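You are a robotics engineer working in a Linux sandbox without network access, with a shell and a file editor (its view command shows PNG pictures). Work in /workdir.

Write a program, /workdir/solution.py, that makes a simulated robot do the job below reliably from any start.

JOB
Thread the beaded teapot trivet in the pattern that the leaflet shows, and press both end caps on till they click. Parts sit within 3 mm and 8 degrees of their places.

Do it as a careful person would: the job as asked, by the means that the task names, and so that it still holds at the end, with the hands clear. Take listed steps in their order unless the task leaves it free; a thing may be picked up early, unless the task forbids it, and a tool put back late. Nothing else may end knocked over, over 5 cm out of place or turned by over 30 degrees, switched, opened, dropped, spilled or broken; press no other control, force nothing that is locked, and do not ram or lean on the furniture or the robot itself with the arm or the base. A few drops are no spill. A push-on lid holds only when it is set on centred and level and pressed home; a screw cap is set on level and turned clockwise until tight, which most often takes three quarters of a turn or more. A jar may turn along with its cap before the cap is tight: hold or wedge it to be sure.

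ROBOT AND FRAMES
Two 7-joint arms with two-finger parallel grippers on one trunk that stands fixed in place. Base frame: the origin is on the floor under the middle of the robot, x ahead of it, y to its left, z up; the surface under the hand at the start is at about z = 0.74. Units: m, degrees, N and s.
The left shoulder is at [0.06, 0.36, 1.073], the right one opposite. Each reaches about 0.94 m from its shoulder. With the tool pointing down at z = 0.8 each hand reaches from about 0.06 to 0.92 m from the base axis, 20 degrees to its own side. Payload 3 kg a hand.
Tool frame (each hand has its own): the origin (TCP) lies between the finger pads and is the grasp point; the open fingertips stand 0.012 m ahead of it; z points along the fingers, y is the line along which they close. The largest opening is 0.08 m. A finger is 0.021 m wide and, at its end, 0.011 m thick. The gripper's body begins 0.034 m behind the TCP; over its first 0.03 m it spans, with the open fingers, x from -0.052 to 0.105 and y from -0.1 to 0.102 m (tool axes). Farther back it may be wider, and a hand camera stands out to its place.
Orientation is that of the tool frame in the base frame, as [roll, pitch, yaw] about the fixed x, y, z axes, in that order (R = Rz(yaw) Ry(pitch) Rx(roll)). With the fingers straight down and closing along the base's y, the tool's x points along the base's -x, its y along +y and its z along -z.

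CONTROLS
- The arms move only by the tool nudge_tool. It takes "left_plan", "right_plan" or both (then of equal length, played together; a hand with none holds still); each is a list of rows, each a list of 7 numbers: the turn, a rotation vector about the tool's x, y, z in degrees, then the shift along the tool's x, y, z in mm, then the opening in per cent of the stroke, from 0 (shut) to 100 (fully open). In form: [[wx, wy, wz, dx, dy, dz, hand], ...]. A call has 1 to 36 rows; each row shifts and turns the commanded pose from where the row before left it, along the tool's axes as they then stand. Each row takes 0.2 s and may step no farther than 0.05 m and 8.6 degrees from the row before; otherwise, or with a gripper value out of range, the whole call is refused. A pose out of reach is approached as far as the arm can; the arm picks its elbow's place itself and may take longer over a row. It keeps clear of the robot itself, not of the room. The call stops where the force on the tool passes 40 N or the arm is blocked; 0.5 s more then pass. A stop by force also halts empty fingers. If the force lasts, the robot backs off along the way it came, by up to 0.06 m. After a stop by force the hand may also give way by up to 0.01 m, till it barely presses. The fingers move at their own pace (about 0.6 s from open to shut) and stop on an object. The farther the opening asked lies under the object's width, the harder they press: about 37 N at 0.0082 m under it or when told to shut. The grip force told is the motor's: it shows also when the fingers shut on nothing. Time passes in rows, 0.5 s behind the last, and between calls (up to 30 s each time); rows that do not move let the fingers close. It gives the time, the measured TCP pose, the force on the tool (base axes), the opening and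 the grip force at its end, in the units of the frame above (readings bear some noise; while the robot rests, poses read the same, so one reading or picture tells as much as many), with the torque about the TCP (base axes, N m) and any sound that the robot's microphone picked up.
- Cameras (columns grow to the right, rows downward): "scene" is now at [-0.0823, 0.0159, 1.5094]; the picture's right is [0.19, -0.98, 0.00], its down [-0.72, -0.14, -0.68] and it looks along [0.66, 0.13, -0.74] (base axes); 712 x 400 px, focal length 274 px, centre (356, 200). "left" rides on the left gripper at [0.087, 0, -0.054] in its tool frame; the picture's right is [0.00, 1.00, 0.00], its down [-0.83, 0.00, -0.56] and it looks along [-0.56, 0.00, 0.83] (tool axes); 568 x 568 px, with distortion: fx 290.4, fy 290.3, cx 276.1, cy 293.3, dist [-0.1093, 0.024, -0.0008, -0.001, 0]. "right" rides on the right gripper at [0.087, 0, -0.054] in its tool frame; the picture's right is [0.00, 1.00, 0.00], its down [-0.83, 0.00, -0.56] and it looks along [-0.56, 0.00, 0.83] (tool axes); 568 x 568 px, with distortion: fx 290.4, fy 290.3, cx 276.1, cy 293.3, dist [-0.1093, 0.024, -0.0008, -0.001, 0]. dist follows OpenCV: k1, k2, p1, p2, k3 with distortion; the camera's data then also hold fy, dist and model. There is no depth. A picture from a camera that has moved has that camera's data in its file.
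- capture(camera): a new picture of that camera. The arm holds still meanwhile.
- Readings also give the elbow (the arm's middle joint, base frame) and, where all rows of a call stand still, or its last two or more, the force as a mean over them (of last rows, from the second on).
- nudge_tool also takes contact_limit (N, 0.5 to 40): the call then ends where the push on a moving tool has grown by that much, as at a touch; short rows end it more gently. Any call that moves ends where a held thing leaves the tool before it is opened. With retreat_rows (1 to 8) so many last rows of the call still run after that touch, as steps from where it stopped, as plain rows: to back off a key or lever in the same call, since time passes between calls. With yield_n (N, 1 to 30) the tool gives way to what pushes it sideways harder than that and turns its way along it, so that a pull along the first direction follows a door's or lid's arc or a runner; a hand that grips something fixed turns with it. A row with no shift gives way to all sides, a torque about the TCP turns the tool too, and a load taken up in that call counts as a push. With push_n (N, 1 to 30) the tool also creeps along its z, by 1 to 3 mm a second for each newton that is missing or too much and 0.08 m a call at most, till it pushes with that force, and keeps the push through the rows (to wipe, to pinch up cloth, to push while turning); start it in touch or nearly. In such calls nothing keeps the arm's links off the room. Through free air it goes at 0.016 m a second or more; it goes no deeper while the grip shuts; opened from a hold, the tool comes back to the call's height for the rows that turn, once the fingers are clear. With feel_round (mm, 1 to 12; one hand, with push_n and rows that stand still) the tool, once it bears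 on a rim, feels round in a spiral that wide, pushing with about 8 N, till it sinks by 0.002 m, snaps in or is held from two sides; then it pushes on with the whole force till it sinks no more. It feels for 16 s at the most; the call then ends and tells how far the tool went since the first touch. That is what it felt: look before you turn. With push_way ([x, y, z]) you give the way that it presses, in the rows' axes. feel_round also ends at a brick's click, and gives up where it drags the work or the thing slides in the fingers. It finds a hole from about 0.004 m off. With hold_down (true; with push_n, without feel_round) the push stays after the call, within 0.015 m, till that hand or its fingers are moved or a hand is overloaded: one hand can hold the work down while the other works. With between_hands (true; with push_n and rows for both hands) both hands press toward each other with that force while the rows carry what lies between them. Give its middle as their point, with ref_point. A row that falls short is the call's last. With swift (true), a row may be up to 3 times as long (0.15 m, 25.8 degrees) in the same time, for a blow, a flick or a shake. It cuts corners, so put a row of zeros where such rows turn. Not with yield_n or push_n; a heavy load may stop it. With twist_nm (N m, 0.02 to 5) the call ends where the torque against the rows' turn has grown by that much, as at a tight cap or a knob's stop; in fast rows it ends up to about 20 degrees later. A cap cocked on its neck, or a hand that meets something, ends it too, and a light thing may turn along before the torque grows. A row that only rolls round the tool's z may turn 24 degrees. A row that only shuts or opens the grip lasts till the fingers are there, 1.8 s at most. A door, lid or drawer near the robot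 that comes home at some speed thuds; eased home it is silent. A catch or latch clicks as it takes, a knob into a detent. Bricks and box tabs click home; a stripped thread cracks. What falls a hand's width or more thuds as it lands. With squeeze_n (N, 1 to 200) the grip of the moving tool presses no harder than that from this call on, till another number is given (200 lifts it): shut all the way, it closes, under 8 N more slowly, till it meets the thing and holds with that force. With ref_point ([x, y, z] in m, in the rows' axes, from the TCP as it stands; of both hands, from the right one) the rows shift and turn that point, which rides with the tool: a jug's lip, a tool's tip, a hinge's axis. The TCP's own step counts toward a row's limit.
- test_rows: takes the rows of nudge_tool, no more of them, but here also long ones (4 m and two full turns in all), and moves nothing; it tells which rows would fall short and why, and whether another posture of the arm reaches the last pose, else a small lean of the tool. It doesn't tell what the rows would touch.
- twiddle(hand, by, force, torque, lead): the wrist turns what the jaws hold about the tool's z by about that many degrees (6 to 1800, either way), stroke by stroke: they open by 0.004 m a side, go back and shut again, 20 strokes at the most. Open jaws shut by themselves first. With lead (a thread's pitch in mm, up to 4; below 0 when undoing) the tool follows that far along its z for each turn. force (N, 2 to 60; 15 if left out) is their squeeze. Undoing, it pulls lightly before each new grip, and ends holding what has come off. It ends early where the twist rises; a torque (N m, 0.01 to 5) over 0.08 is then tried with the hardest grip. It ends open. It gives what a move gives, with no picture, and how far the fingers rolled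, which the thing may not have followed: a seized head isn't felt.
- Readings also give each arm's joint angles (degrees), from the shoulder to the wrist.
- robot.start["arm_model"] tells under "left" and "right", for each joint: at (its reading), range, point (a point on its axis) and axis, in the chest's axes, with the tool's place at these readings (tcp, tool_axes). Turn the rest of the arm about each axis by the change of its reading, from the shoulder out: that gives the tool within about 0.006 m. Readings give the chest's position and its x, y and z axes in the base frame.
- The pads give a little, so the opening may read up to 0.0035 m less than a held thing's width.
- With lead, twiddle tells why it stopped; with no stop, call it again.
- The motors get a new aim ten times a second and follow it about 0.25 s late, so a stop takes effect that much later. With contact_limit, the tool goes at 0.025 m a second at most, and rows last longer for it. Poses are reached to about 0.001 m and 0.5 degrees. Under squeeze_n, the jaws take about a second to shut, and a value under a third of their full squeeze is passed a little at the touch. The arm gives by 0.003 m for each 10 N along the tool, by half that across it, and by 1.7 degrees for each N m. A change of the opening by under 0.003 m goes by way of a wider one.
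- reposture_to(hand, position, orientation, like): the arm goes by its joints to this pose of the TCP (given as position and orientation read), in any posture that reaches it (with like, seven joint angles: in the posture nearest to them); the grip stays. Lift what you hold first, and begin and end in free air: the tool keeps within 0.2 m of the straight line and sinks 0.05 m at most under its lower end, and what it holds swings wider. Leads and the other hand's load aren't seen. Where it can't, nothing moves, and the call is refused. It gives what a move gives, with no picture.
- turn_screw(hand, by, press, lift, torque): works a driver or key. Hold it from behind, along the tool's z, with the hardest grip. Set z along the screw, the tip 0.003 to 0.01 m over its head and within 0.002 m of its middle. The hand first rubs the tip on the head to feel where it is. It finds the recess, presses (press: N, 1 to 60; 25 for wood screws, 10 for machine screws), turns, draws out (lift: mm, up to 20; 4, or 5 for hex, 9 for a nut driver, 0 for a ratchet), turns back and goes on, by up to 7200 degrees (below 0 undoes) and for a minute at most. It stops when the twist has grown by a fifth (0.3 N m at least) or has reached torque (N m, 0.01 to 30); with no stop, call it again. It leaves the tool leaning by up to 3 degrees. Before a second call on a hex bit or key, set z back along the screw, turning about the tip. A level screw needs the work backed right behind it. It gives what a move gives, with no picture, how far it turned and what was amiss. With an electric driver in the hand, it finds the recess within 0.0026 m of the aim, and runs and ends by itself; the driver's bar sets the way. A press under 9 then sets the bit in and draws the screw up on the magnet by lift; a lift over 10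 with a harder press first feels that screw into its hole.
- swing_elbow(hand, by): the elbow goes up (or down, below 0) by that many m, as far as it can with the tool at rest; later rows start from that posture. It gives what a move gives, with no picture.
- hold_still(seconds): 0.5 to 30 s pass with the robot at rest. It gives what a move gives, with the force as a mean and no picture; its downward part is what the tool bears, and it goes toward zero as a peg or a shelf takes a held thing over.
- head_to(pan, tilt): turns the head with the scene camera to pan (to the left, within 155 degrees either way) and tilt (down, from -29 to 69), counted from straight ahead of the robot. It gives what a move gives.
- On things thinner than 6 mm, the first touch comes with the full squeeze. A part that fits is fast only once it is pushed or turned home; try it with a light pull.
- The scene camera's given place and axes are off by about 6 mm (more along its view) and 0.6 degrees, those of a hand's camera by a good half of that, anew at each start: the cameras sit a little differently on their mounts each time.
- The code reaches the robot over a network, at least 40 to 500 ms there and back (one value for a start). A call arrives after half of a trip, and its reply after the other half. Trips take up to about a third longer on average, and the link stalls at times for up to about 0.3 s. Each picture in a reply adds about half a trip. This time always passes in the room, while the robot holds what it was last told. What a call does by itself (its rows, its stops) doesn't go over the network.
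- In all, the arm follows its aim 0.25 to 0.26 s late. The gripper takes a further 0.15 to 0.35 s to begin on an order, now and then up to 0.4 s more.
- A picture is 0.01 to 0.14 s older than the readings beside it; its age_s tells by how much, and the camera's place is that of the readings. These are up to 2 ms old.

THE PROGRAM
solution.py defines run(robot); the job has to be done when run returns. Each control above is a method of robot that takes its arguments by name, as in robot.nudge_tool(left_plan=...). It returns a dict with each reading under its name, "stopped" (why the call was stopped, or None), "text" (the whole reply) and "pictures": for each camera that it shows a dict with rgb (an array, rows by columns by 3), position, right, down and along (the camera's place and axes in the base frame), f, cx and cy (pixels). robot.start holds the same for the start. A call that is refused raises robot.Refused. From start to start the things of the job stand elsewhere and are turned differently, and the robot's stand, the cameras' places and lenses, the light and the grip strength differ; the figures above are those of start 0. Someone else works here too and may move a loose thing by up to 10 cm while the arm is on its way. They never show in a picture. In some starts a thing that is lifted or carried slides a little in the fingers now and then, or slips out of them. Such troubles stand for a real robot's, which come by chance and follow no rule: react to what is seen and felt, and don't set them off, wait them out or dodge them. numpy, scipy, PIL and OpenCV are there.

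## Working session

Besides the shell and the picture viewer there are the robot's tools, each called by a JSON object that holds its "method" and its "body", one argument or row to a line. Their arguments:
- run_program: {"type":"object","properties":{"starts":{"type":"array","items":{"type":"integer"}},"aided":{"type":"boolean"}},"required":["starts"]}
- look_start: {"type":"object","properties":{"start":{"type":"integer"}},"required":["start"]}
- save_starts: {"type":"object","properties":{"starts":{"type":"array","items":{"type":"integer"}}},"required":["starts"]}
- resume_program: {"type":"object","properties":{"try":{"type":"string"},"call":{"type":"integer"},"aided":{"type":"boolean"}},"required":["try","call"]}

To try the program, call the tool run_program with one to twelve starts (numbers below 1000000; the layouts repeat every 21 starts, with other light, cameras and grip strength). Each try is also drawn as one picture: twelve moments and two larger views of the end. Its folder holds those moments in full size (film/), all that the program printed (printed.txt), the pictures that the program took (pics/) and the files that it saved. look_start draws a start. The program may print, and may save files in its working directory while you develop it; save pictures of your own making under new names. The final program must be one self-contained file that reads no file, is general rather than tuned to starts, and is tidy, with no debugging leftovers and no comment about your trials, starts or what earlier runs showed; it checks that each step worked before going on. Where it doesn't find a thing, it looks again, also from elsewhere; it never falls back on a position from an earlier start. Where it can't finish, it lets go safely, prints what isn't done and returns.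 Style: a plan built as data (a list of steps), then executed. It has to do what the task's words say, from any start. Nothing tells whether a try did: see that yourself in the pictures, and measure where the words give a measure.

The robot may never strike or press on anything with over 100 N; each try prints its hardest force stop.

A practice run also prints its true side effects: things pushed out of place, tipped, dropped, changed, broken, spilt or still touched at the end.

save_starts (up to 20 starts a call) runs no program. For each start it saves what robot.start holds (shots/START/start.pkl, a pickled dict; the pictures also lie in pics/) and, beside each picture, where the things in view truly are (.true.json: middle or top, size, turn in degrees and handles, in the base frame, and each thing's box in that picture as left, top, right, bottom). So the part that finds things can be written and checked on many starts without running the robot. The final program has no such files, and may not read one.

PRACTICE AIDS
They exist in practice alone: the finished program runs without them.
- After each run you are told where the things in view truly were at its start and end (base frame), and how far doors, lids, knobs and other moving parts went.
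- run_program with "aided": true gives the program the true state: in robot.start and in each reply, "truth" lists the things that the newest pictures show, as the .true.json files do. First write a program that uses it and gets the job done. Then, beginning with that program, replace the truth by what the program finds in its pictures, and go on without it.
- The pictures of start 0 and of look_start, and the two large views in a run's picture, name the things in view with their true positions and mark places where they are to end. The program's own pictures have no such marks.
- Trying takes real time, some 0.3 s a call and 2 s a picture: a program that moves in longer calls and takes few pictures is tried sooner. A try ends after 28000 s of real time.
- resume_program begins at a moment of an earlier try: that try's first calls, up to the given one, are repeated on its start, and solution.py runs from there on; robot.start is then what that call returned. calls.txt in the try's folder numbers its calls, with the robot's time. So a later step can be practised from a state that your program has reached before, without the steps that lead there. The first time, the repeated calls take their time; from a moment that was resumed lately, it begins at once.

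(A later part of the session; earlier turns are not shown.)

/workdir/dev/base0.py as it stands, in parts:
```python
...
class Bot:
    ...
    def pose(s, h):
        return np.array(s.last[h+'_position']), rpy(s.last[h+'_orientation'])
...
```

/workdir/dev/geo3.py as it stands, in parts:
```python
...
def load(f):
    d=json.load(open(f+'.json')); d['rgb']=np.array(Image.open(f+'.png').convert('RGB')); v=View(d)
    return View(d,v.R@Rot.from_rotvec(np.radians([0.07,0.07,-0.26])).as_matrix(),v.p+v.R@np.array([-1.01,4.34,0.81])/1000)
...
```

View /tmp/a.png

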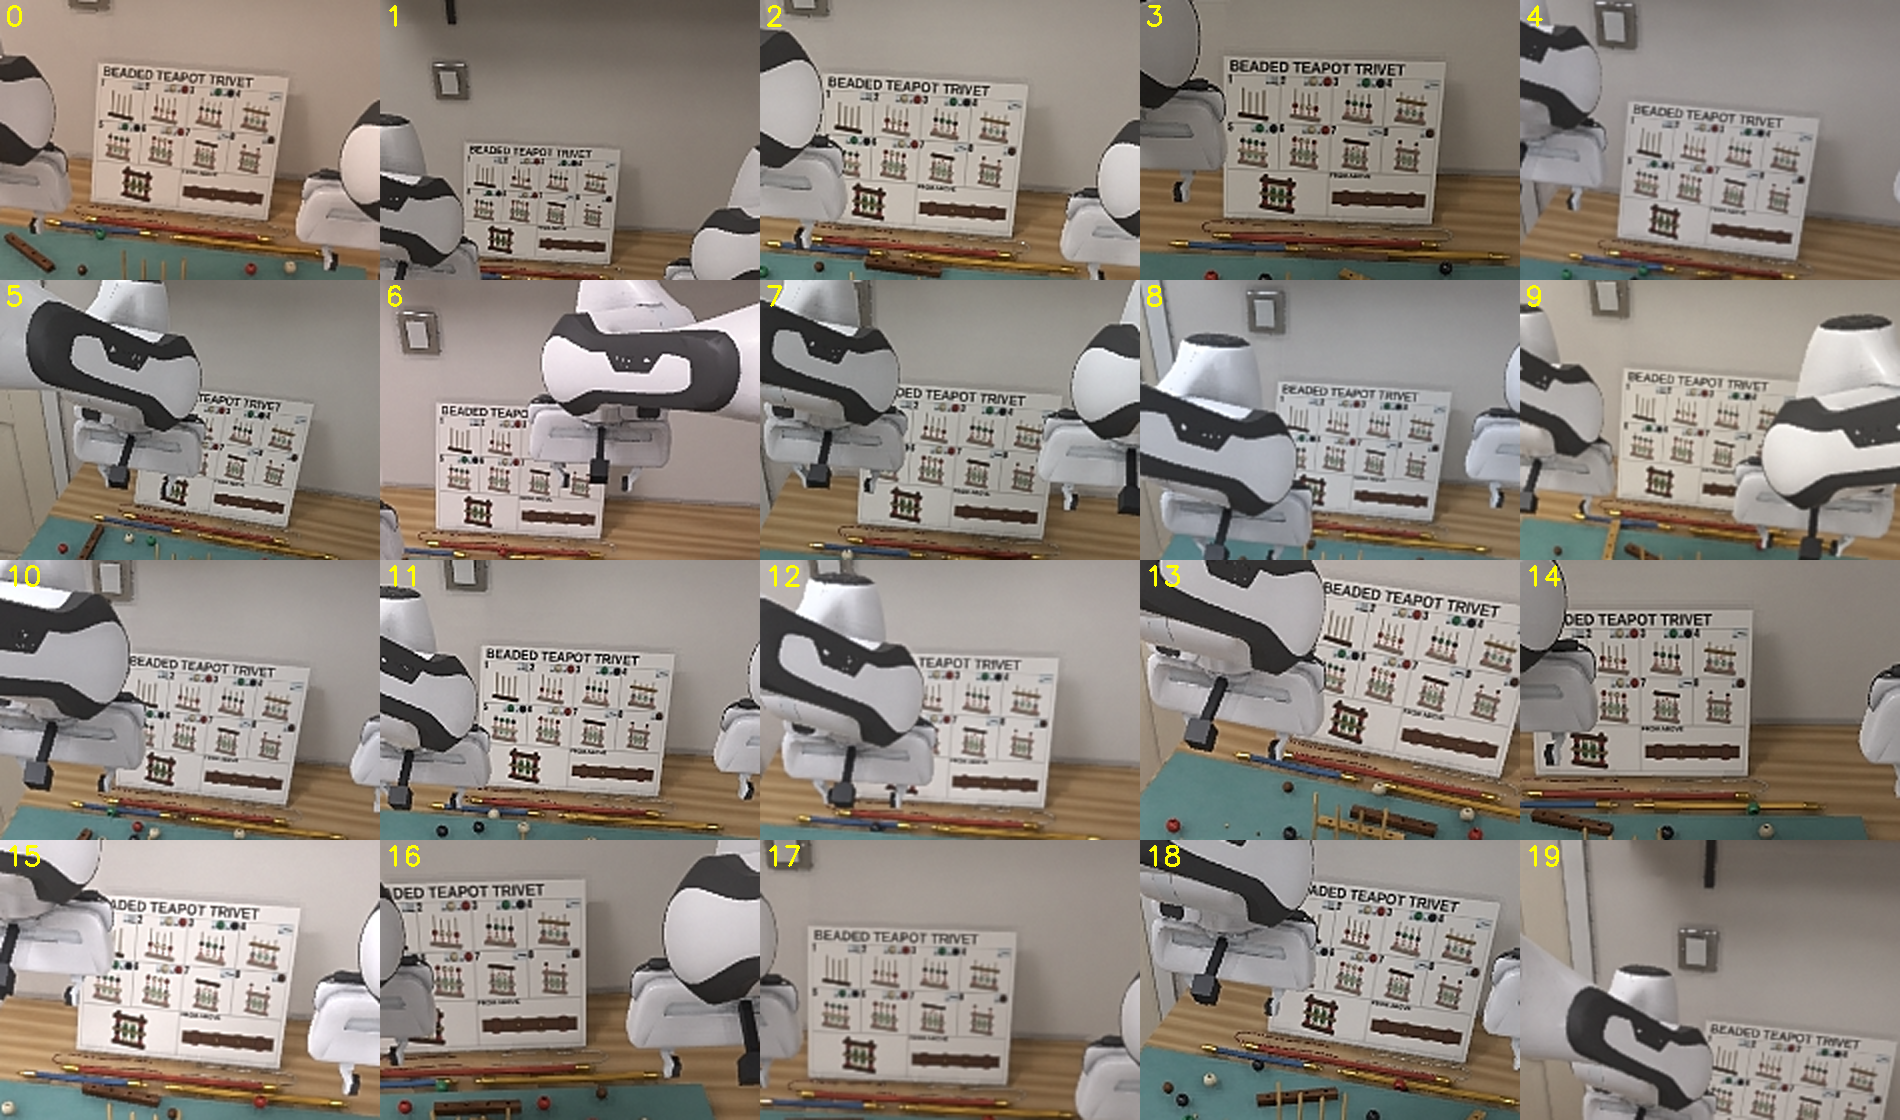

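View /tmp/l0.png

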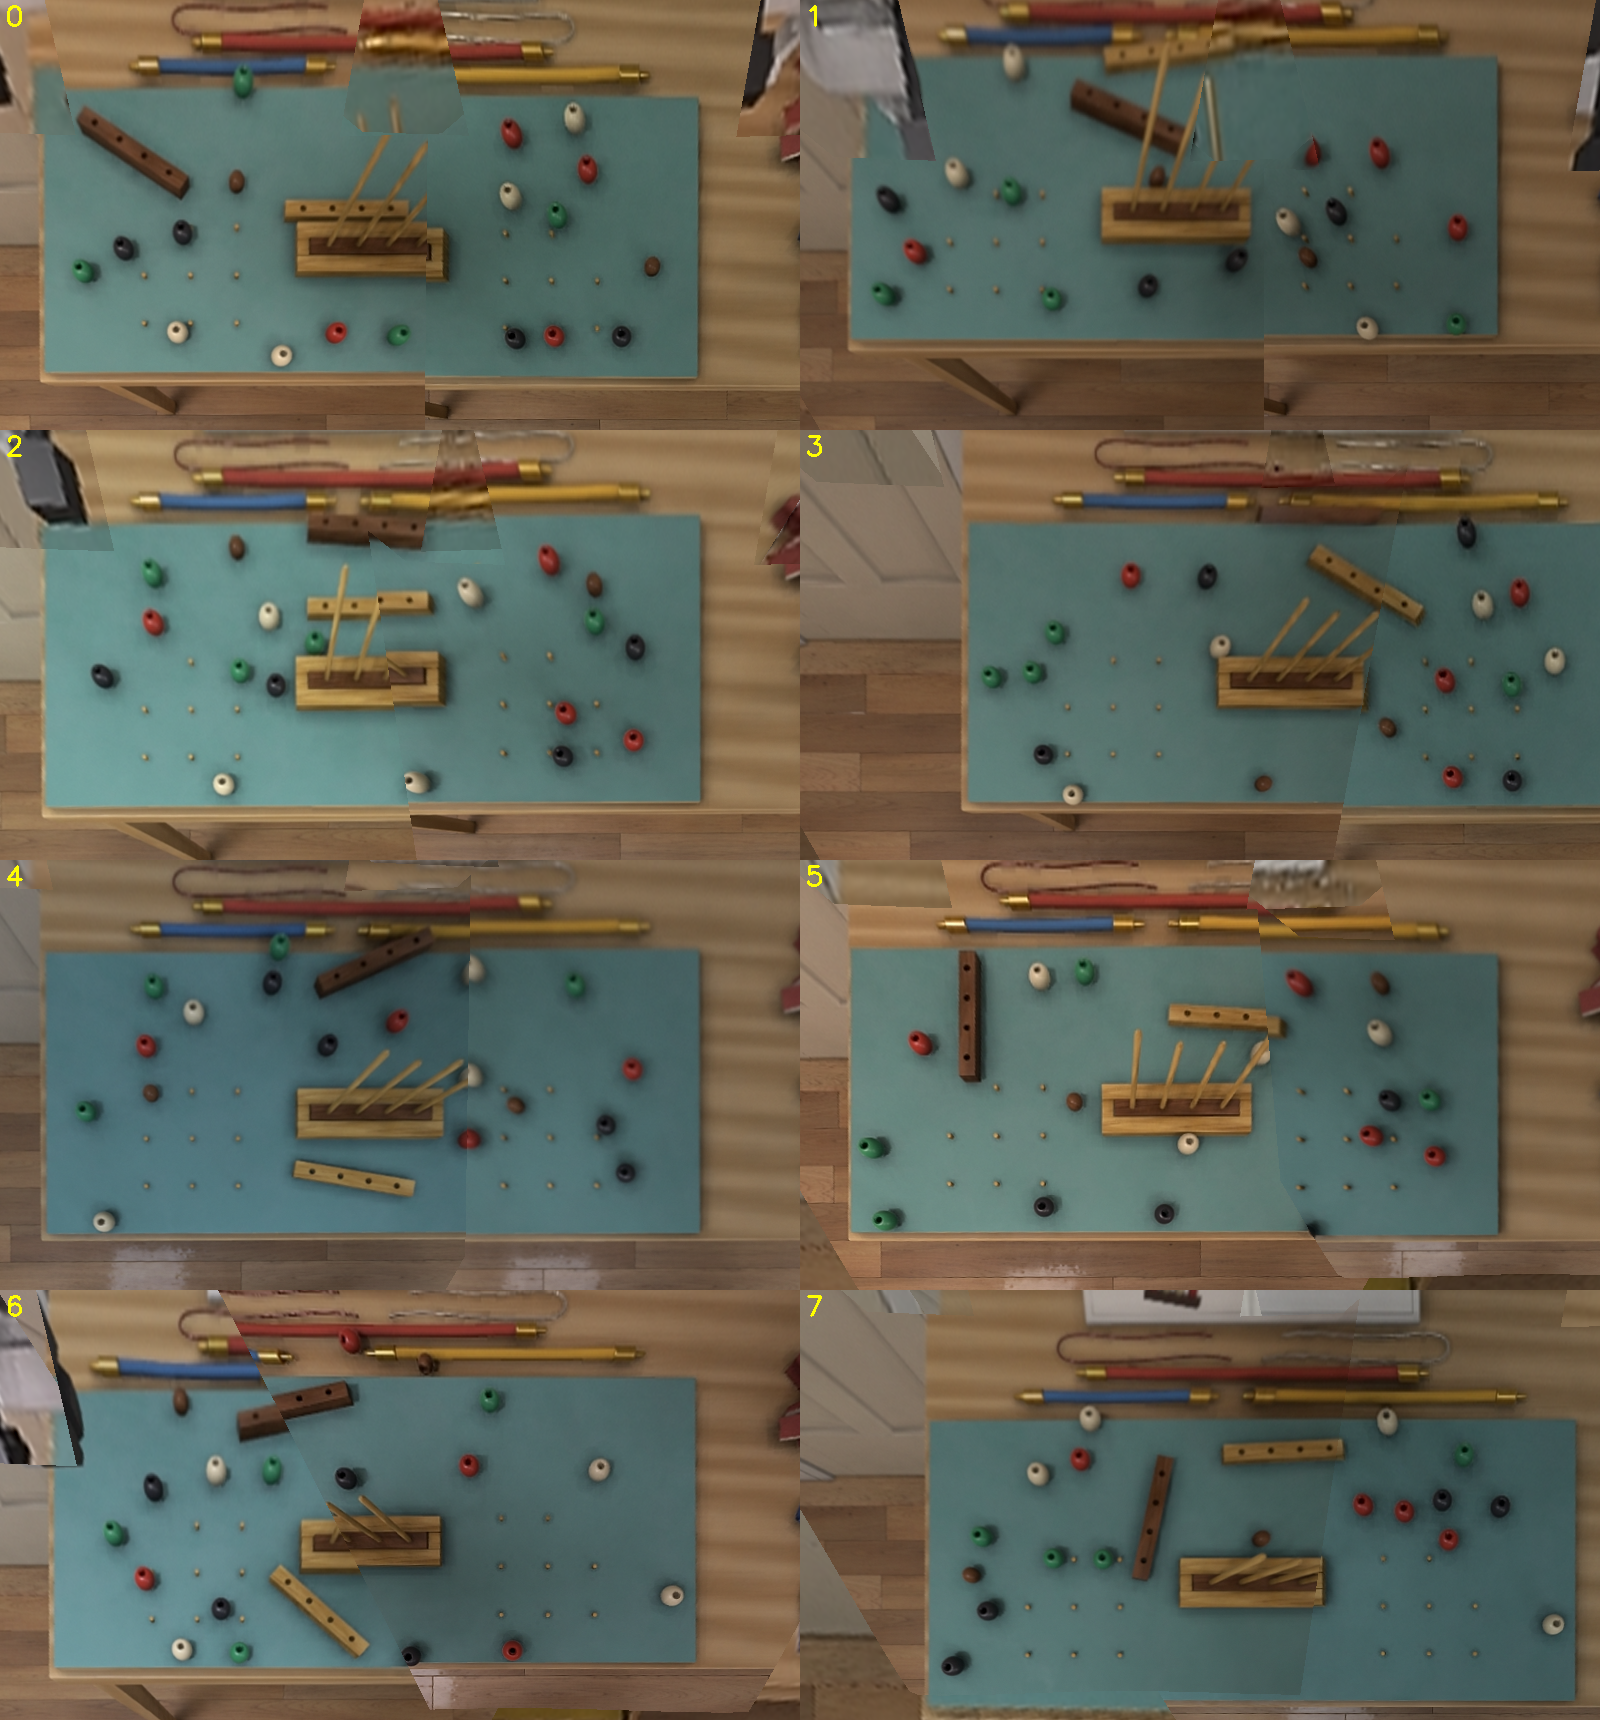

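View /tmp/l1.png

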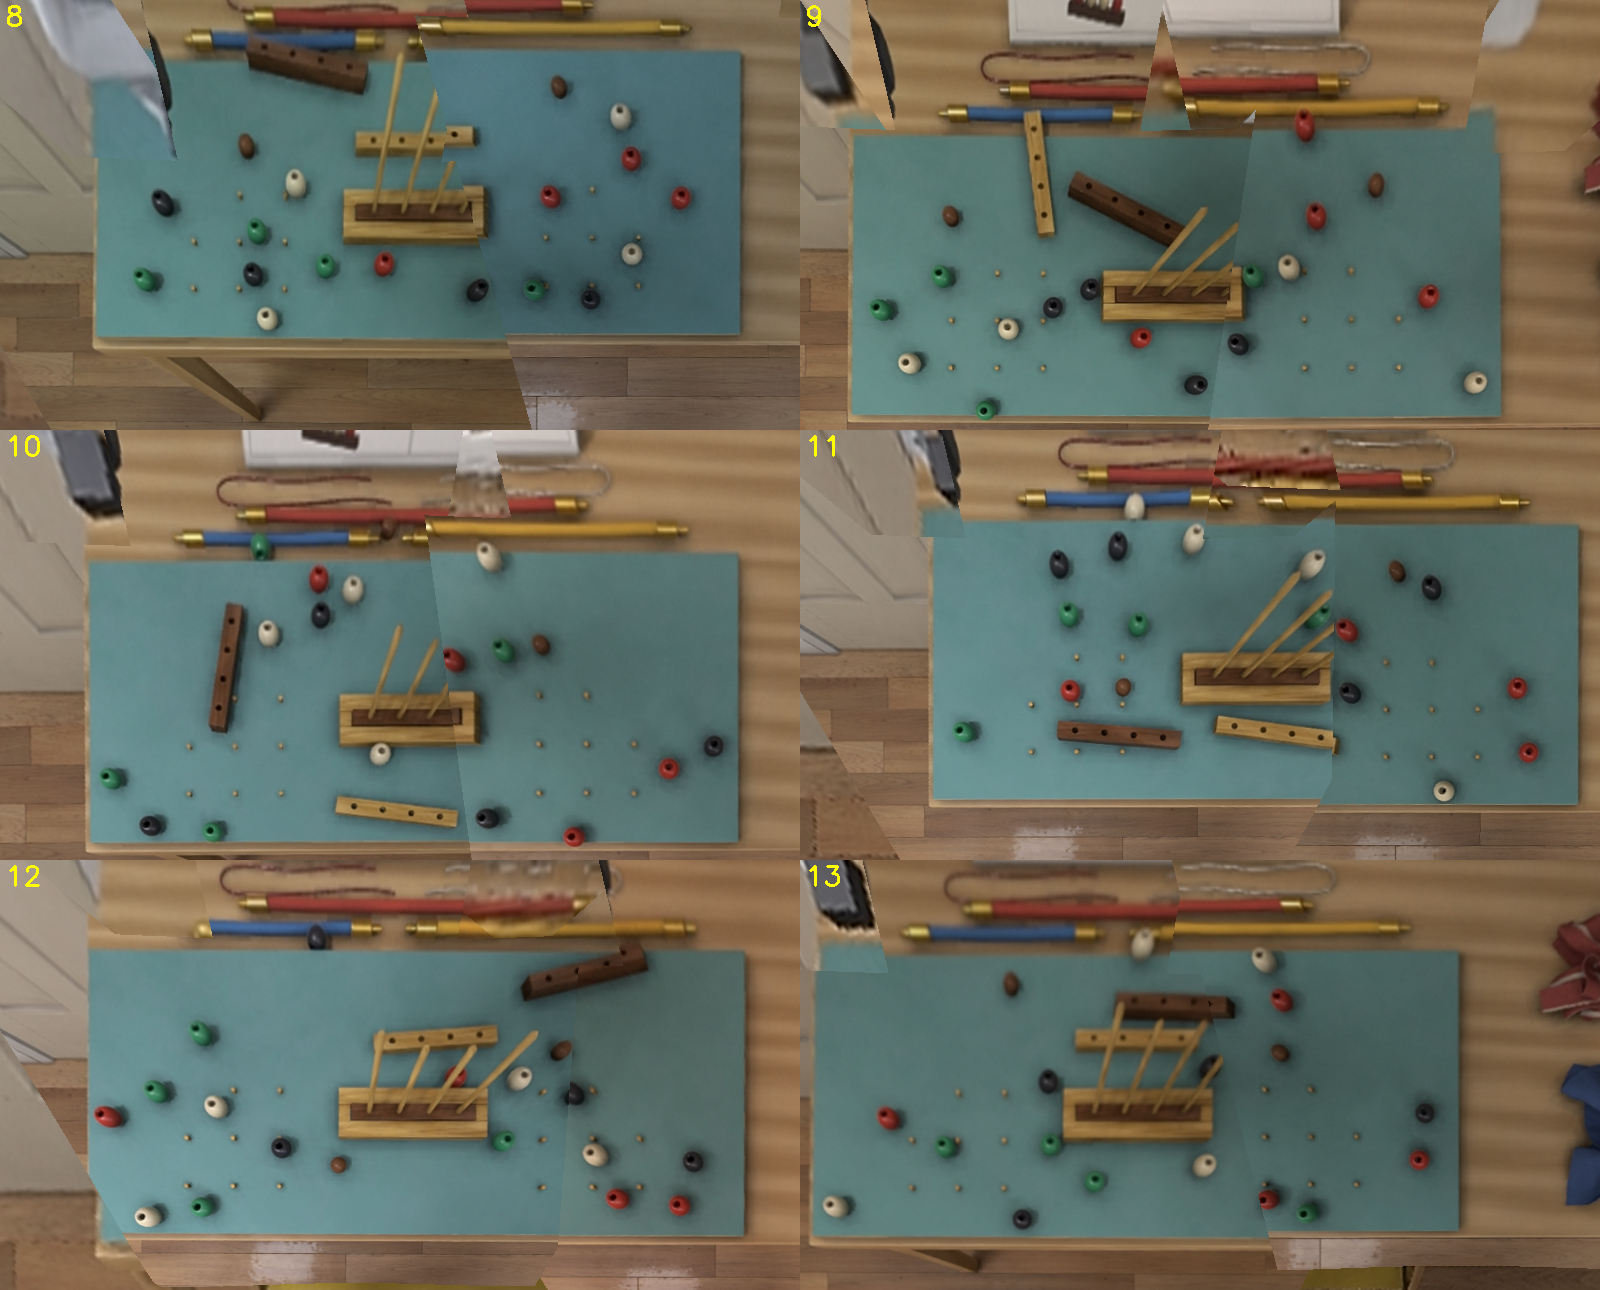

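View /tmp/l2.png

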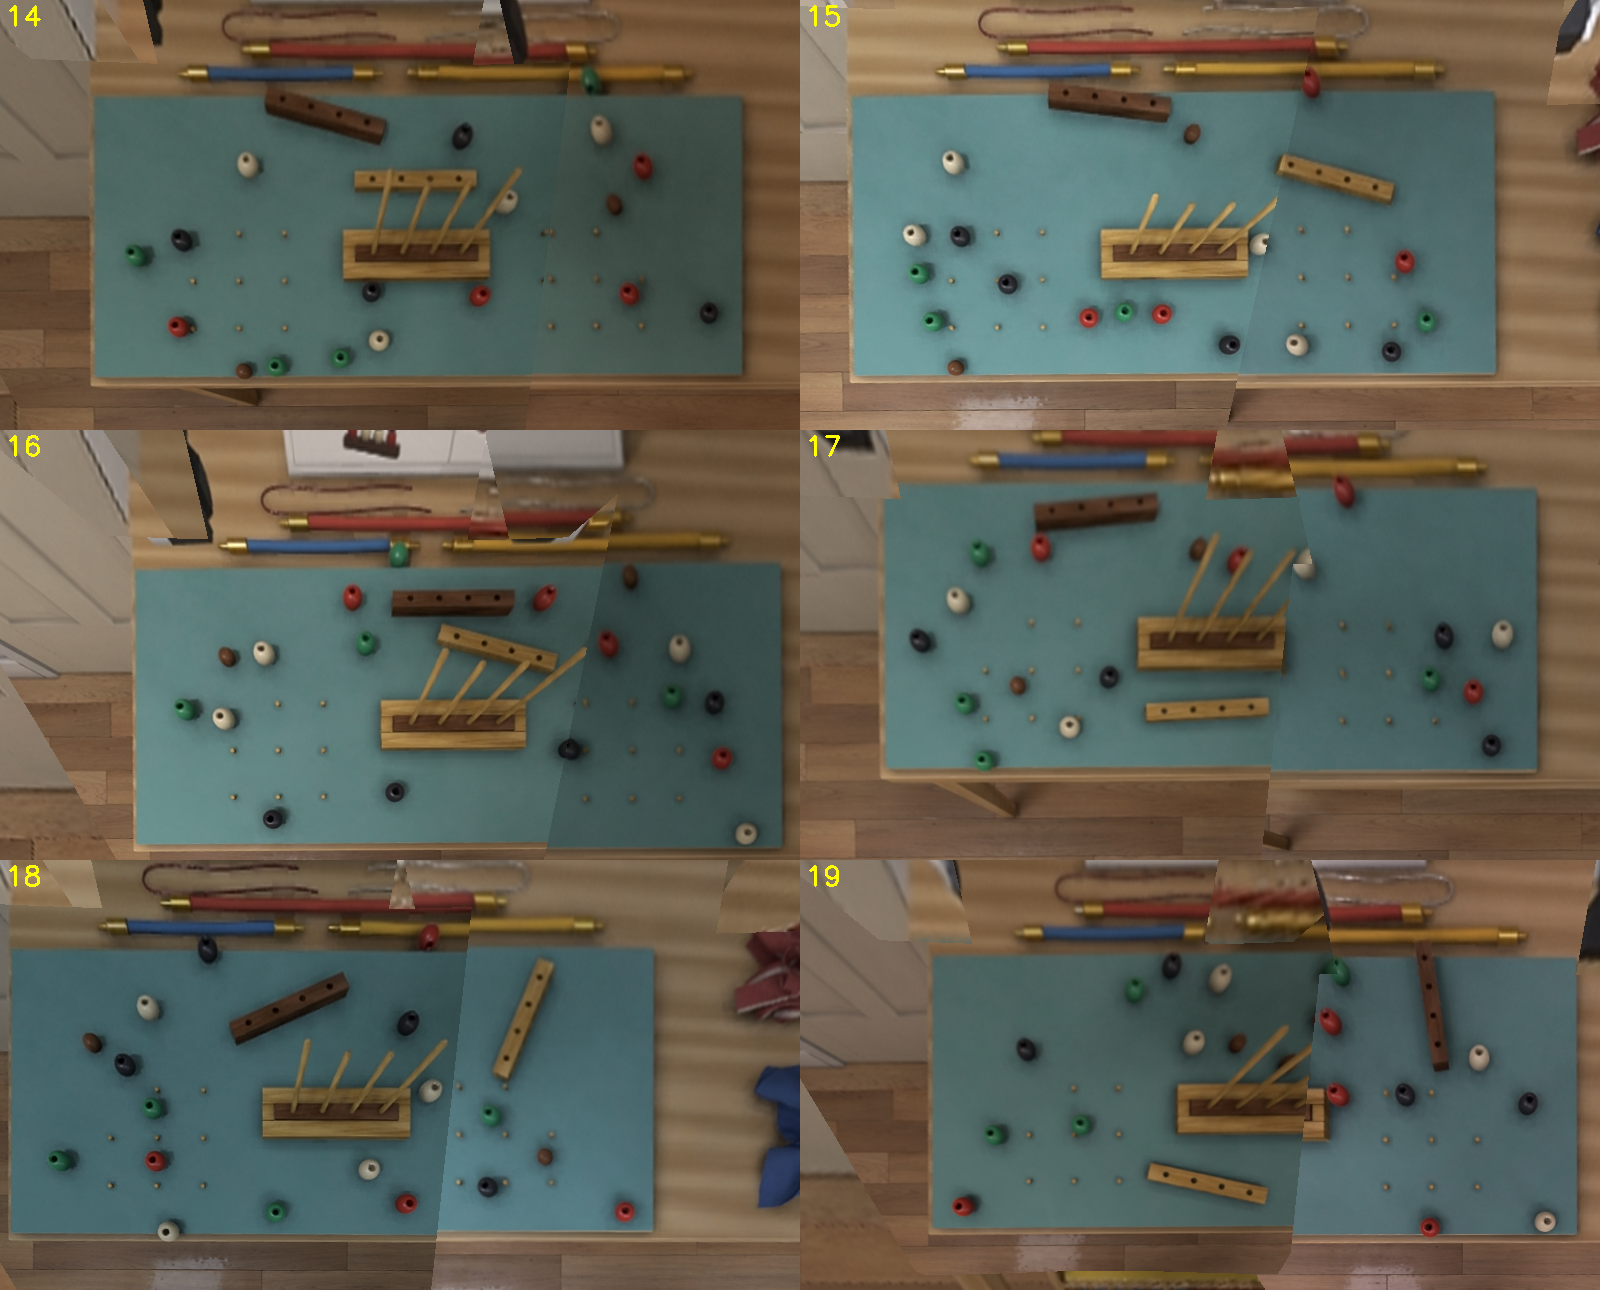

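```bash
cd /workdir; cat > /tmp/k.py <<'E'
import pickle,glob,json,numpy as np
from scipy.spatial.transform import Rotation as Rot
def unit(v): return v/np.linalg.norm(v,axis=-1,keepdims=True)
am=pickle.load(open('shots/0/start.pkl','rb'))['arm_model']
def fk(h,q):
    m=am[h]; R=np.eye(3); t=np.zeros(3); P=[];A=[]
    for i in range(7):
        p=R@np.array(m['point'][i])+t; a=R@np.array(m['axis'][i]); P.append(p+[0,0,1.0731]);A.append(a)
        Q=Rot.from_rotvec(unit(a)*np.radians(q[i]-m['at'][i])).as_matrix(); R=Q@R; t=Q@(t-p)+p
    return np.array(P),np.array(A)
L1,L2=0.3266,0.3927
for f in ['runs/005_start0/log.pkl']+sorted(glob.glob('runs/008_*/log.pkl')):
  for e in pickle.load(open(f,'rb'))[::2]:
    h=e['cam']; r=e['read']; p=np.array(r[h+'_position']); R=Rot.from_euler('xyz',r[h+'_orientation'],degrees=True).as_matrix()
    S=np.array([0.06,0.36 if h=='left' else -0.36,1.073]); z=R[:,2]; back=p-0.207*z; fo=back-S
    for _ in range(4):
        u=unit(fo-(fo@z)*z); w=back-0.088*u; d=np.linalg.norm(w-S); al=(w-S)/d; up=unit(np.array([0,0,1])-al*al[2])
        a=np.arccos(np.clip((d*d+L2*L2-L1*L1)/(2*d*L2),-1,1))+np.radians(12.1); fo=al*np.cos(a)-up*np.sin(a)
    P,A=fk(h,r[h+'_joint angles']); e_=P[3]-S; e_=unit(e_-al*(e_@al))
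    print(h,np.round(p,2),np.round(r[h+'_joint angles']).astype(int),'d %.3f %.3f'%(d,np.linalg.norm(P[4]-S)),'werr',np.round((w-P[4])*1000).astype(int),'swivel %.0f'%np.degrees(np.arctan2(np.cross(up,e_)@al,up@e_)),'bend %.0f'%np.degrees(np.arccos(fo@z)),'j6z %.2f'%A[5][2])
for s in range(20):
    T=json.load(open(f'shots/{s}/pics/000_scene.true.json'))['things']; print(s,np.median([t['centre'][2] for t in T]),end='; ')
E
python3 /tmp/k.py; python3 -c "
import pickle
l=pickle.load(open('/workdir/runs/008_start3/log.pkl','rb'))
for t in l[0]['truth']: print(t)
print({k:v for k,v in l[0]['pic'].items() if k!='rgb'})
"
```

```text
left [0.66 0.17 0.96] [ 10  20   8 108  -4  52  20] d 0.549 0.549 werr [-1 -4 -1] swivel -3 bend 52 j6z 0.00
left [0.62 0.17 0.93] [ 21  13  -4 133 -31  12  47] d 0.442 0.436 werr [8 7 4] swivel 2 bend 13 j6z 0.31
left [0.68 0.2  0.95] [ -5  25  22 105 -11  52 -69] d 0.559 0.560 werr [ -3 -10   0] swivel -10 bend 52 j6z -0.00
left [0.66 0.05 1.02] [17 40 12 67  1 92 28] d 0.677 0.676 werr [-2 -5  1] swivel -9 bend 93 j6z -0.15
left [0.68 0.14 0.95] [ 24  26  -6 101   3  53 108] d 0.576 0.576 werr [1 3 0] swivel 3 bend 53 j6z -0.00
left [0.68 0.15 0.93] [ 12  27   8 103  -4  50  21] d 0.566 0.566 werr [-2 -5  0] swivel -4 bend 50 j6z -0.00
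right [0.66 0.17 0.96] [39 68  9 27 -8 86 43] d 0.719 0.719 werr [-2  2  0] swivel 39 bend 86 j6z 0.00
right [0.6  0.17 0.89] [ 69  44 -27  94 -60  23 107] d 0.607 0.599 werr [ 8  5 10] swivel -19 bend 35 j6z -0.73
right [0.65 0.2  0.94] [ 83  70 -64  68  48  53 119] d 0.669 0.673 werr [ 32 -35  15] swivel -64 bend 46 j6z -0.20
right [0.59 0.04 0.98] [ 87  37 -58 101  34  56  21] d 0.570 0.576 werr [ 17 -32   1] swivel -34 bend 50 j6z -0.01
right [0.64 0.13 0.93] [ 74  47 -40  88  15  35 -48] d 0.621 0.618 werr [ 26 -24  13] swivel -33 bend 38 j6z -0.28
right [0.65 0.14 0.91] [ 82  60 -53  83  38  40  31] d 0.633 0.635 werr [ 35 -38  17] swivel -51 bend 37 j6z -0.21
left [0.87 0.15 0.8 ] [ 14  66   1  62 -15  28  26] d 0.685 0.685 werr [-1 -1  0] swivel -1 bend 28 j6z 0.19
left [0.81 0.17 0.85] [  8  58  10  63 -10  60  18] d 0.684 0.684 werr [-2 -6 -1] swivel -10 bend 60 j6z -0.00
left [0.8 0.3 0.8] [  4  49   0  96 -11  10  15] d 0.592 0.592 werr [1 3 0] swivel 1 bend 10 j6z 0.11
left [0.82 0.3  0.85] [ 0 56  8 67 -8 58  8] d 0.677 0.677 werr [-1 -5 -1] swivel -8 bend 58 j6z 0.00
left [0.82 0.14 0.8 ] [ 19  56  -3  82 -15  19  31] d 0.639 0.638 werr [2 5 1] swivel 3 bend 20 j6z 0.22
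left [0.8  0.14 0.84] [11 58  9 63 -8 60 20] d 0.683 0.684 werr [-2 -5  0] swivel -9 bend 60 j6z -0.00
left [0.85 0.23 0.81] [ 10  57  -1  79 -10  19  19] d 0.647 0.647 werr [0 2 0] swivel 1 bend 19 j6z 0.14
left [0.82 0.23 0.84] [ 5 57  7 63 -6 60 12] d 0.683 0.683 werr [-1 -5 -1] swivel -7 bend 60 j6z -0.00
left [ 0.81 -0.02  0.8 ] [ 27  69   1  56 -22  34  43] d 0.696 0.696 werr [-1 -1 -1] swivel -2 bend 34 j6z 0.29
left [0.75 0.02 0.84] [ 18  56  12  66 -11  58  31] d 0.677 0.677 werr [-4 -7  0] swivel -12 bend 58 j6z -0.00
left [0.88 0.18 0.8 ] [ 12  66   0  62 -11  27  22] d 0.685 0.685 werr [0 0 0] swivel -0 bend 27 j6z 0.15
left [0.82 0.2  0.84] [ 7 58  9 62 -9 60 16] d 0.686 0.686 werr [-1 -5  0] swivel -9 bend 60 j6z -0.00
left [0.85 0.09 0.8 ] [ 21  65  -3  63 -13  28  31] d 0.683 0.683 werr [1 3 1] swivel 3 bend 28 j6z 0.22
left [0.79 0.12 0.84] [13 57  8 64 -8 60 22] d 0.682 0.683 werr [-2 -5  0] swivel -8 bend 59 j6z 0.00
0 0.763; 1 0.763; 2 0.763; 3 0.763; 4 0.763; 5 0.763; 6 0.763; 7 0.763; 8 0.763; 9 0.763; 10 0.763; 11 0.763; 12 0.763; 13 0.763; 14 0.763; 15 0.763; 16 0.763; 17 0.763; 18 0.763; 19 0.763; {'name': 'large red bead', 'centre': [0.656, -0.187, 0.763], 'size': [0.025, 0.025, 0.022], 'yaw': 65.0, 'tilt': 0, 'foot_top_z': [0.752, 0.774]}
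{'name': 'large cream bead', 'centre': [0.679, -0.323, 0.763], 'size': [0.025, 0.025, 0.022], 'yaw': 42.0, 'tilt': 0, 'foot_top_z': [0.752, 0.774]}
{'name': 'large cream bead', 'centre': [0.749, -0.234, 0.763], 'size': [0.025, 0.025, 0.022], 'yaw': 28.0, 'tilt': 0, 'foot_top_z': [0.752, 0.774]}
{'name': 'large red bead', 'centre': [0.787, 0.206, 0.763], 'size': [0.025, 0.025, 0.022], 'yaw': -103.0, 'tilt': 0, 'foot_top_z': [0.752, 0.774]}
{'name': 'large black bead', 'centre': [0.839, -0.214, 0.763], 'size': [0.025, 0.025, 0.022], 'yaw': 75.0, 'tilt': 0, 'foot_top_z': [0.752, 0.774]}
{'name': 'large green bead', 'centre': [0.665, 0.329, 0.763], 'size': [0.025, 0.025, 0.022], 'yaw': 107.0, 'tilt': 0, 'foot_top_z': [0.752, 0.774]}
{'name': 'large green bead', 'centre': [0.65, -0.27, 0.763], 'size': [0.025, 0.025, 0.022], 'yaw': 21.0, 'tilt': 0, 'foot_top_z': [0.752, 0.774]}
{'name': 'large black bead', 'centre': [0.531, -0.27, 0.763], 'size': [0.025, 0.025, 0.022], 'yaw': -180.0, 'tilt': 0, 'foot_top_z': [0.752, 0.774]}
{'name': 'large black bead', 'centre': [0.562, 0.315, 0.763], 'size': [0.025, 0.025, 0.022], 'yaw': -16.0, 'tilt': 0, 'foot_top_z': [0.752, 0.774]}
{'name': 'large green bead', 'centre': [0.715, 0.301, 0.763], 'size': [0.025, 0.025, 0.022], 'yaw': -52.0, 'tilt': 0, 'foot_top_z': [0.752, 0.774]}
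{'name': 'large green bead', 'centre': [0.659, 0.38, 0.763], 'size': [0.025, 0.025, 0.022], 'yaw': -89.0, 'tilt': 0, 'foot_top_z': [0.752, 0.774]}
{'name': 'large black bead', 'centre': [0.786, 0.11, 0.763], 'size': [0.025, 0.025, 0.022], 'yaw': 12.0, 'tilt': 0, 'foot_top_z': [0.752, 0.774]}
{'name': 'large red bead', 'centre': [0.764, -0.28, 0.763], 'size': [0.025, 0.025, 0.022], 'yaw': -106.0, 'tilt': 0, 'foot_top_z': [0.752, 0.774]}
{'name': 'large cream bead', 'centre': [0.512, 0.278, 0.763], 'size': [0.025, 0.025, 0.022], 'yaw': -116.0, 'tilt': 0, 'foot_top_z': [0.752, 0.774]}
{'name': 'large cream bead', 'centre': [0.697, 0.094, 0.763], 'size': [0.025, 0.025, 0.022], 'yaw': -30.0, 'tilt': 0, 'foot_top_z': [0.752, 0.774]}
{'name': 'large red bead', 'centre': [0.536, -0.196, 0.763], 'size': [0.025, 0.025, 0.022], 'yaw': 150.0, 'tilt': 0, 'foot_top_z': [0.752, 0.774]}
{'position': array([ 0.7132, -0.0195,  0.8073]), 'right': array([ 3.0e-04,  1.0e+00, -2.3e-03]), 'down': array([0.5126, 0.0019, 0.8586]), 'along': array([ 0.8586, -0.0014, -0.5126]), 'f': 290.4, 'cx': 276.1, 'cy': 293.3, 'fy': 290.3, 'dist': array([-0.1093,  0.024 , -0.0008, -0.001 ,  0.    ]), 'model': 'radial', 'age_s': 0.027}
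```

```bash
cd /workdir; df -h . /tmp | cat; ls runs/008_start3 runs/008_start3/pics | head -40; mkdir -p src; cat > src/a_head.py <<'E'
"""Threads the beaded teapot trivet as its leaflet shows and presses both end caps on.

Lengths are in m, angles in degrees, positions in the base frame.  A hand's pose is
[x, y, z, yaw, pitch, roll], with all angles zero for fingers that point straight down.
"""
from dataclasses import dataclass, field
from itertools import product

import cv2
import numpy as np
from scipy.optimize import least_squares
from scipy.spatial.transform import Rotation

# ---------------------------------------------------------------- the kit

TABLE_Z = 0.740
BOARD_Z = 0.752
BOARD_HALF = np.array([0.180, 0.410])
UP = np.array([0.0, 0.0, 1.0])

# ---------------------------------------------------------------- geometry

DOWN = np.diag([-1.0, 1.0, -1.0])


def unit(v):
    v = np.asarray(v, float)
    return v / np.maximum(np.linalg.norm(v, axis=-1, keepdims=True), 1e-12)


def dot(a, b):
    return np.sum(a * b, axis=-1)


def wrap(angle):
    return (angle + 180.0) % 360.0 - 180.0


def nearest_rotation(matrix):
    u, _, vt = np.linalg.svd(matrix)
    return u @ vt


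def tool_axes(pose):
    return Rotation.from_euler("ZYX", np.asarray(pose)[..., 3:], degrees=True).as_matrix() @ DOWN


def pose_from(position, axes, yaw_near):
    yaw, pitch, roll = Rotation.from_matrix(axes @ DOWN).as_euler("ZYX", degrees=True)
    return np.array([*position, yaw_near + wrap(yaw - yaw_near), pitch, roll])


def shifted(pose, shift):
    return np.concatenate([pose[:3] + shift, pose[3:]])


def at_height(pose, z):
    return shifted(pose, UP * (z - pose[2]))
E
cat > src/b_view.py <<'E'
# ---------------------------------------------------------------- cameras

CAMERA_PLACE = np.array([0.087, 0.0, -0.054])
CAMERA_AXES = nearest_rotation(np.column_stack([[0, 1, 0], [-0.8271, 0, -0.5621], [-0.5621, 0, 0.8271]]))


class View:
    """One picture with its camera.  `mount` corrects how a hand's camera really sits."""

    def __init__(self, picture, mount=None):
        self.rgb = picture["rgb"]
        self.focal = np.array([picture["f"], picture.get("fy", picture["f"])])
        self.centre = np.array([picture["cx"], picture["cy"]])
        self.dist = np.array(picture.get("dist", np.zeros(5)), float)
        self.given_axes = nearest_rotation(np.column_stack([picture[k] for k in ("right", "down", "along")]))
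        self.given_place = np.array(picture["position"], float)
        self.tool_axes = self.given_axes @ CAMERA_AXES.T
        self.tool_place = self.given_place - self.tool_axes @ CAMERA_PLACE
        self.set_mount(np.zeros(6) if mount is None else mount)

    def set_mount(self, mount):
        self.axes = self.given_axes @ Rotation.from_rotvec(mount[:3]).as_matrix()
        self.place = self.given_place + self.given_axes @ mount[3:]

    def pixels(self, points):
        """Pixels of points, and whether each lies in the picture."""
        local = (points - self.place) @ self.axes
        depth = np.maximum(local[..., 2], 1e-4)
        x, y = local[..., 0] / depth, local[..., 1] / depth
        r2 = np.minimum(x * x + y * y, 9.0)
        k1, k2, p1, p2, k3 = self.dist
        scale = 1 + r2 * (k1 + r2 * (k2 + r2 * k3))
        u = self.focal[0] * (x * scale + 2 * p1 * x * y + p2 * (r2 + 2 * x * x)) + self.centre[0]
        v = self.focal[1] * (y * scale + p1 * (r2 + 2 * y * y) + 2 * p2 * x * y) + self.centre[1]
        rows, columns = self.rgb.shape[:2]
        inside = (u > 1) & (u < columns - 2) & (v > 1) & (v < rows - 2)
        return np.stack([u, v], -1), inside

    def sample(self, image, points):
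        uv, inside = self.pixels(points)
        flat = np.clip(uv, -9, 9999).reshape(-1, 2).astype(np.float32)
        count = len(flat)
        flat = np.pad(flat, ((0, -count % 512), (0, 0))).reshape(-1, 512, 2)
        values = cv2.remap(image, flat, None, cv2.INTER_LINEAR, borderMode=cv2.BORDER_REPLICATE)
        return values.reshape(-1, *image.shape[2:])[:count].reshape(inside.shape + image.shape[2:]), inside


def plane_grid(low, high, z, step):
    x, y = np.meshgrid(np.arange(low[0], high[0], step), np.arange(low[1], high[1], step), indexing="ij")
    return np.stack([x, y, np.full_like(x, z)], -1)


def teal_mask(rgb):
    hsv = cv2.cvtColor(cv2.GaussianBlur(rgb, (0, 0), 1.0).astype(np.float32) / 255, cv2.COLOR_RGB2HSV)
    hue, saturation, value = np.moveaxis(hsv, -1, 0)
    return (hue > 140) & (hue < 215) & (saturation > 0.14) & (value > 0.14)


def find_board(views, step=0.004):
    """The middle of the teal work board, or None."""
    grid = plane_grid((0.1, -0.9), (1.3, 0.9), BOARD_Z, step)
    teal = np.zeros(grid.shape[:2], np.float32)
    for view in views:
        seen, inside = view.sample(teal_mask(view.rgb).astype(np.float32), grid)
        teal += seen * inside
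    size = np.round(2 * BOARD_HALF / step).astype(int)
    cover = cv2.blur(np.minimum(teal, 1) + 0.2 * teal, (size[1], size[0]), borderType=cv2.BORDER_CONSTANT)
    best = np.unravel_index(cover.argmax(), cover.shape)
    return grid[best][:2] - (1 - size % 2) * step / 2 if cover[best] > 0.5 else None
E
cat > /tmp/t.py <<'E'
import pickle
exec(open('src/a_head.py').read()); exec(open('src/b_view.py').read())
for s in range(20):
    d=pickle.load(open(f'shots/{s}/start.pkl','rb'))
    print(s,find_board([View(p) for p in d['pictures'].values()]),d['left_position'],d['right_position'],d['left_orientation'])
E
python3 /tmp/t.py
```

```text
Filesystem      Size  Used Avail Use% Mounted on
/dev/vda        252G  1.7G   80G   3% /
/dev/vda        252G  1.7G   80G   3% /
runs/008_start3:
calls.txt
film
film.png
log.pkl
pics
printed.txt
solution.py

runs/008_start3/pics:
000_left.json
000_left.png
000_right.json
000_right.png
000_scene.json
000_scene.png
005_left.json
005_left.png
010_left.json
010_left.png
015_left.json
015_left.png
020_left.json
020_left.png
0 [0.69 0.16] [0.5061, 0.3389, 1.0455] [0.5005, -0.1541, 1.0482] [180.0, 0.0, -180.0]
1 [0.73  0.152] [0.4902, 0.2705, 1.0325] [0.4893, -0.2044, 1.0205] [-180.0, 0.0, 180.0]
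2 [0.686 0.16 ] [0.463, 0.2602, 1.1003] [0.5291, -0.1869, 1.0246] [180.0, 0.0, -180.0]
3 [0.682 0.004] [0.5273, 0.2163, 1.1143] [0.431, -0.2941, 1.1113] [-180.0, 0.0, -180.0]
4 [0.686 0.16 ] [0.6006, 0.3478, 1.0803] [0.5917, -0.2271, 1.1122] [180.0, 0.0, -180.0]
5 [0.682 0.16 ] [0.571, 0.2213, 1.0845] [0.6144, -0.2902, 1.0088] [180.0, 0.0, -180.0]
6 [0.686 0.152] [0.4568, 0.3382, 1.0452] [0.6354, -0.0173, 1.112] [-180.0, 0.0, -180.0]
7 [0.634 0.056] [0.6408, 0.2158, 1.0481] [0.5837, -0.1689, 1.0866] [180.0, 0.0, -180.0]
8 [0.734 0.096] [0.4753, 0.2127, 1.0457] [0.5877, -0.1834, 1.1033] [180.0, 0.0, -180.0]
9 [0.634 0.152] [0.5396, 0.3286, 1.021] [0.4813, -0.061, 1.0461] [180.0, 0.0, -180.0]
10 [0.634 0.104] [0.4601, 0.2364, 1.1073] [0.5239, -0.2247, 1.0802] [-180.0, 0.0, -180.0]
11 [0.69  0.056] [0.5793, 0.2456, 1.0112] [0.5731, -0.2546, 1.0688] [-180.0, 0.0, 180.0]
12 [0.682 0.088] [0.6066, 0.1816, 1.02] [0.5683, -0.3335, 1.0216] [180.0, 0.0, -180.0]
13 [0.686 0.196] [0.5135, 0.3148, 1.0632] [0.647, -0.199, 1.0953] [-180.0, 0.0, 180.0]
14 [0.678 0.1  ] [0.5221, 0.2021, 1.1113] [0.4658, -0.2581, 1.115] [-180.0, 0.0, 180.0]
15 [0.682 0.152] [0.5887, 0.2755, 1.1137] [0.4942, -0.1512, 1.0904] [-180.0, 0.0, -180.0]
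16 [0.63  0.052] [0.5455, 0.1777, 1.0391] [0.4635, -0.2276, 1.0737] [-180.0, 0.0, 180.0]
17 [0.726 0.108] [0.531, 0.2781, 1.0974] [0.4764, -0.2223, 1.0719] [-180.0, 0.0, 180.0]
18 [0.686 0.204] [0.5831, 0.2905, 1.0752] [0.5406, -0.1142, 1.085] [-180.0, 0.0, -180.0]
19 [0.69 0.06] [0.6188, 0.2417, 1.0054] [0.5714, -0.2205, 1.0123] [-180.0, 0.0, 180.0]
```

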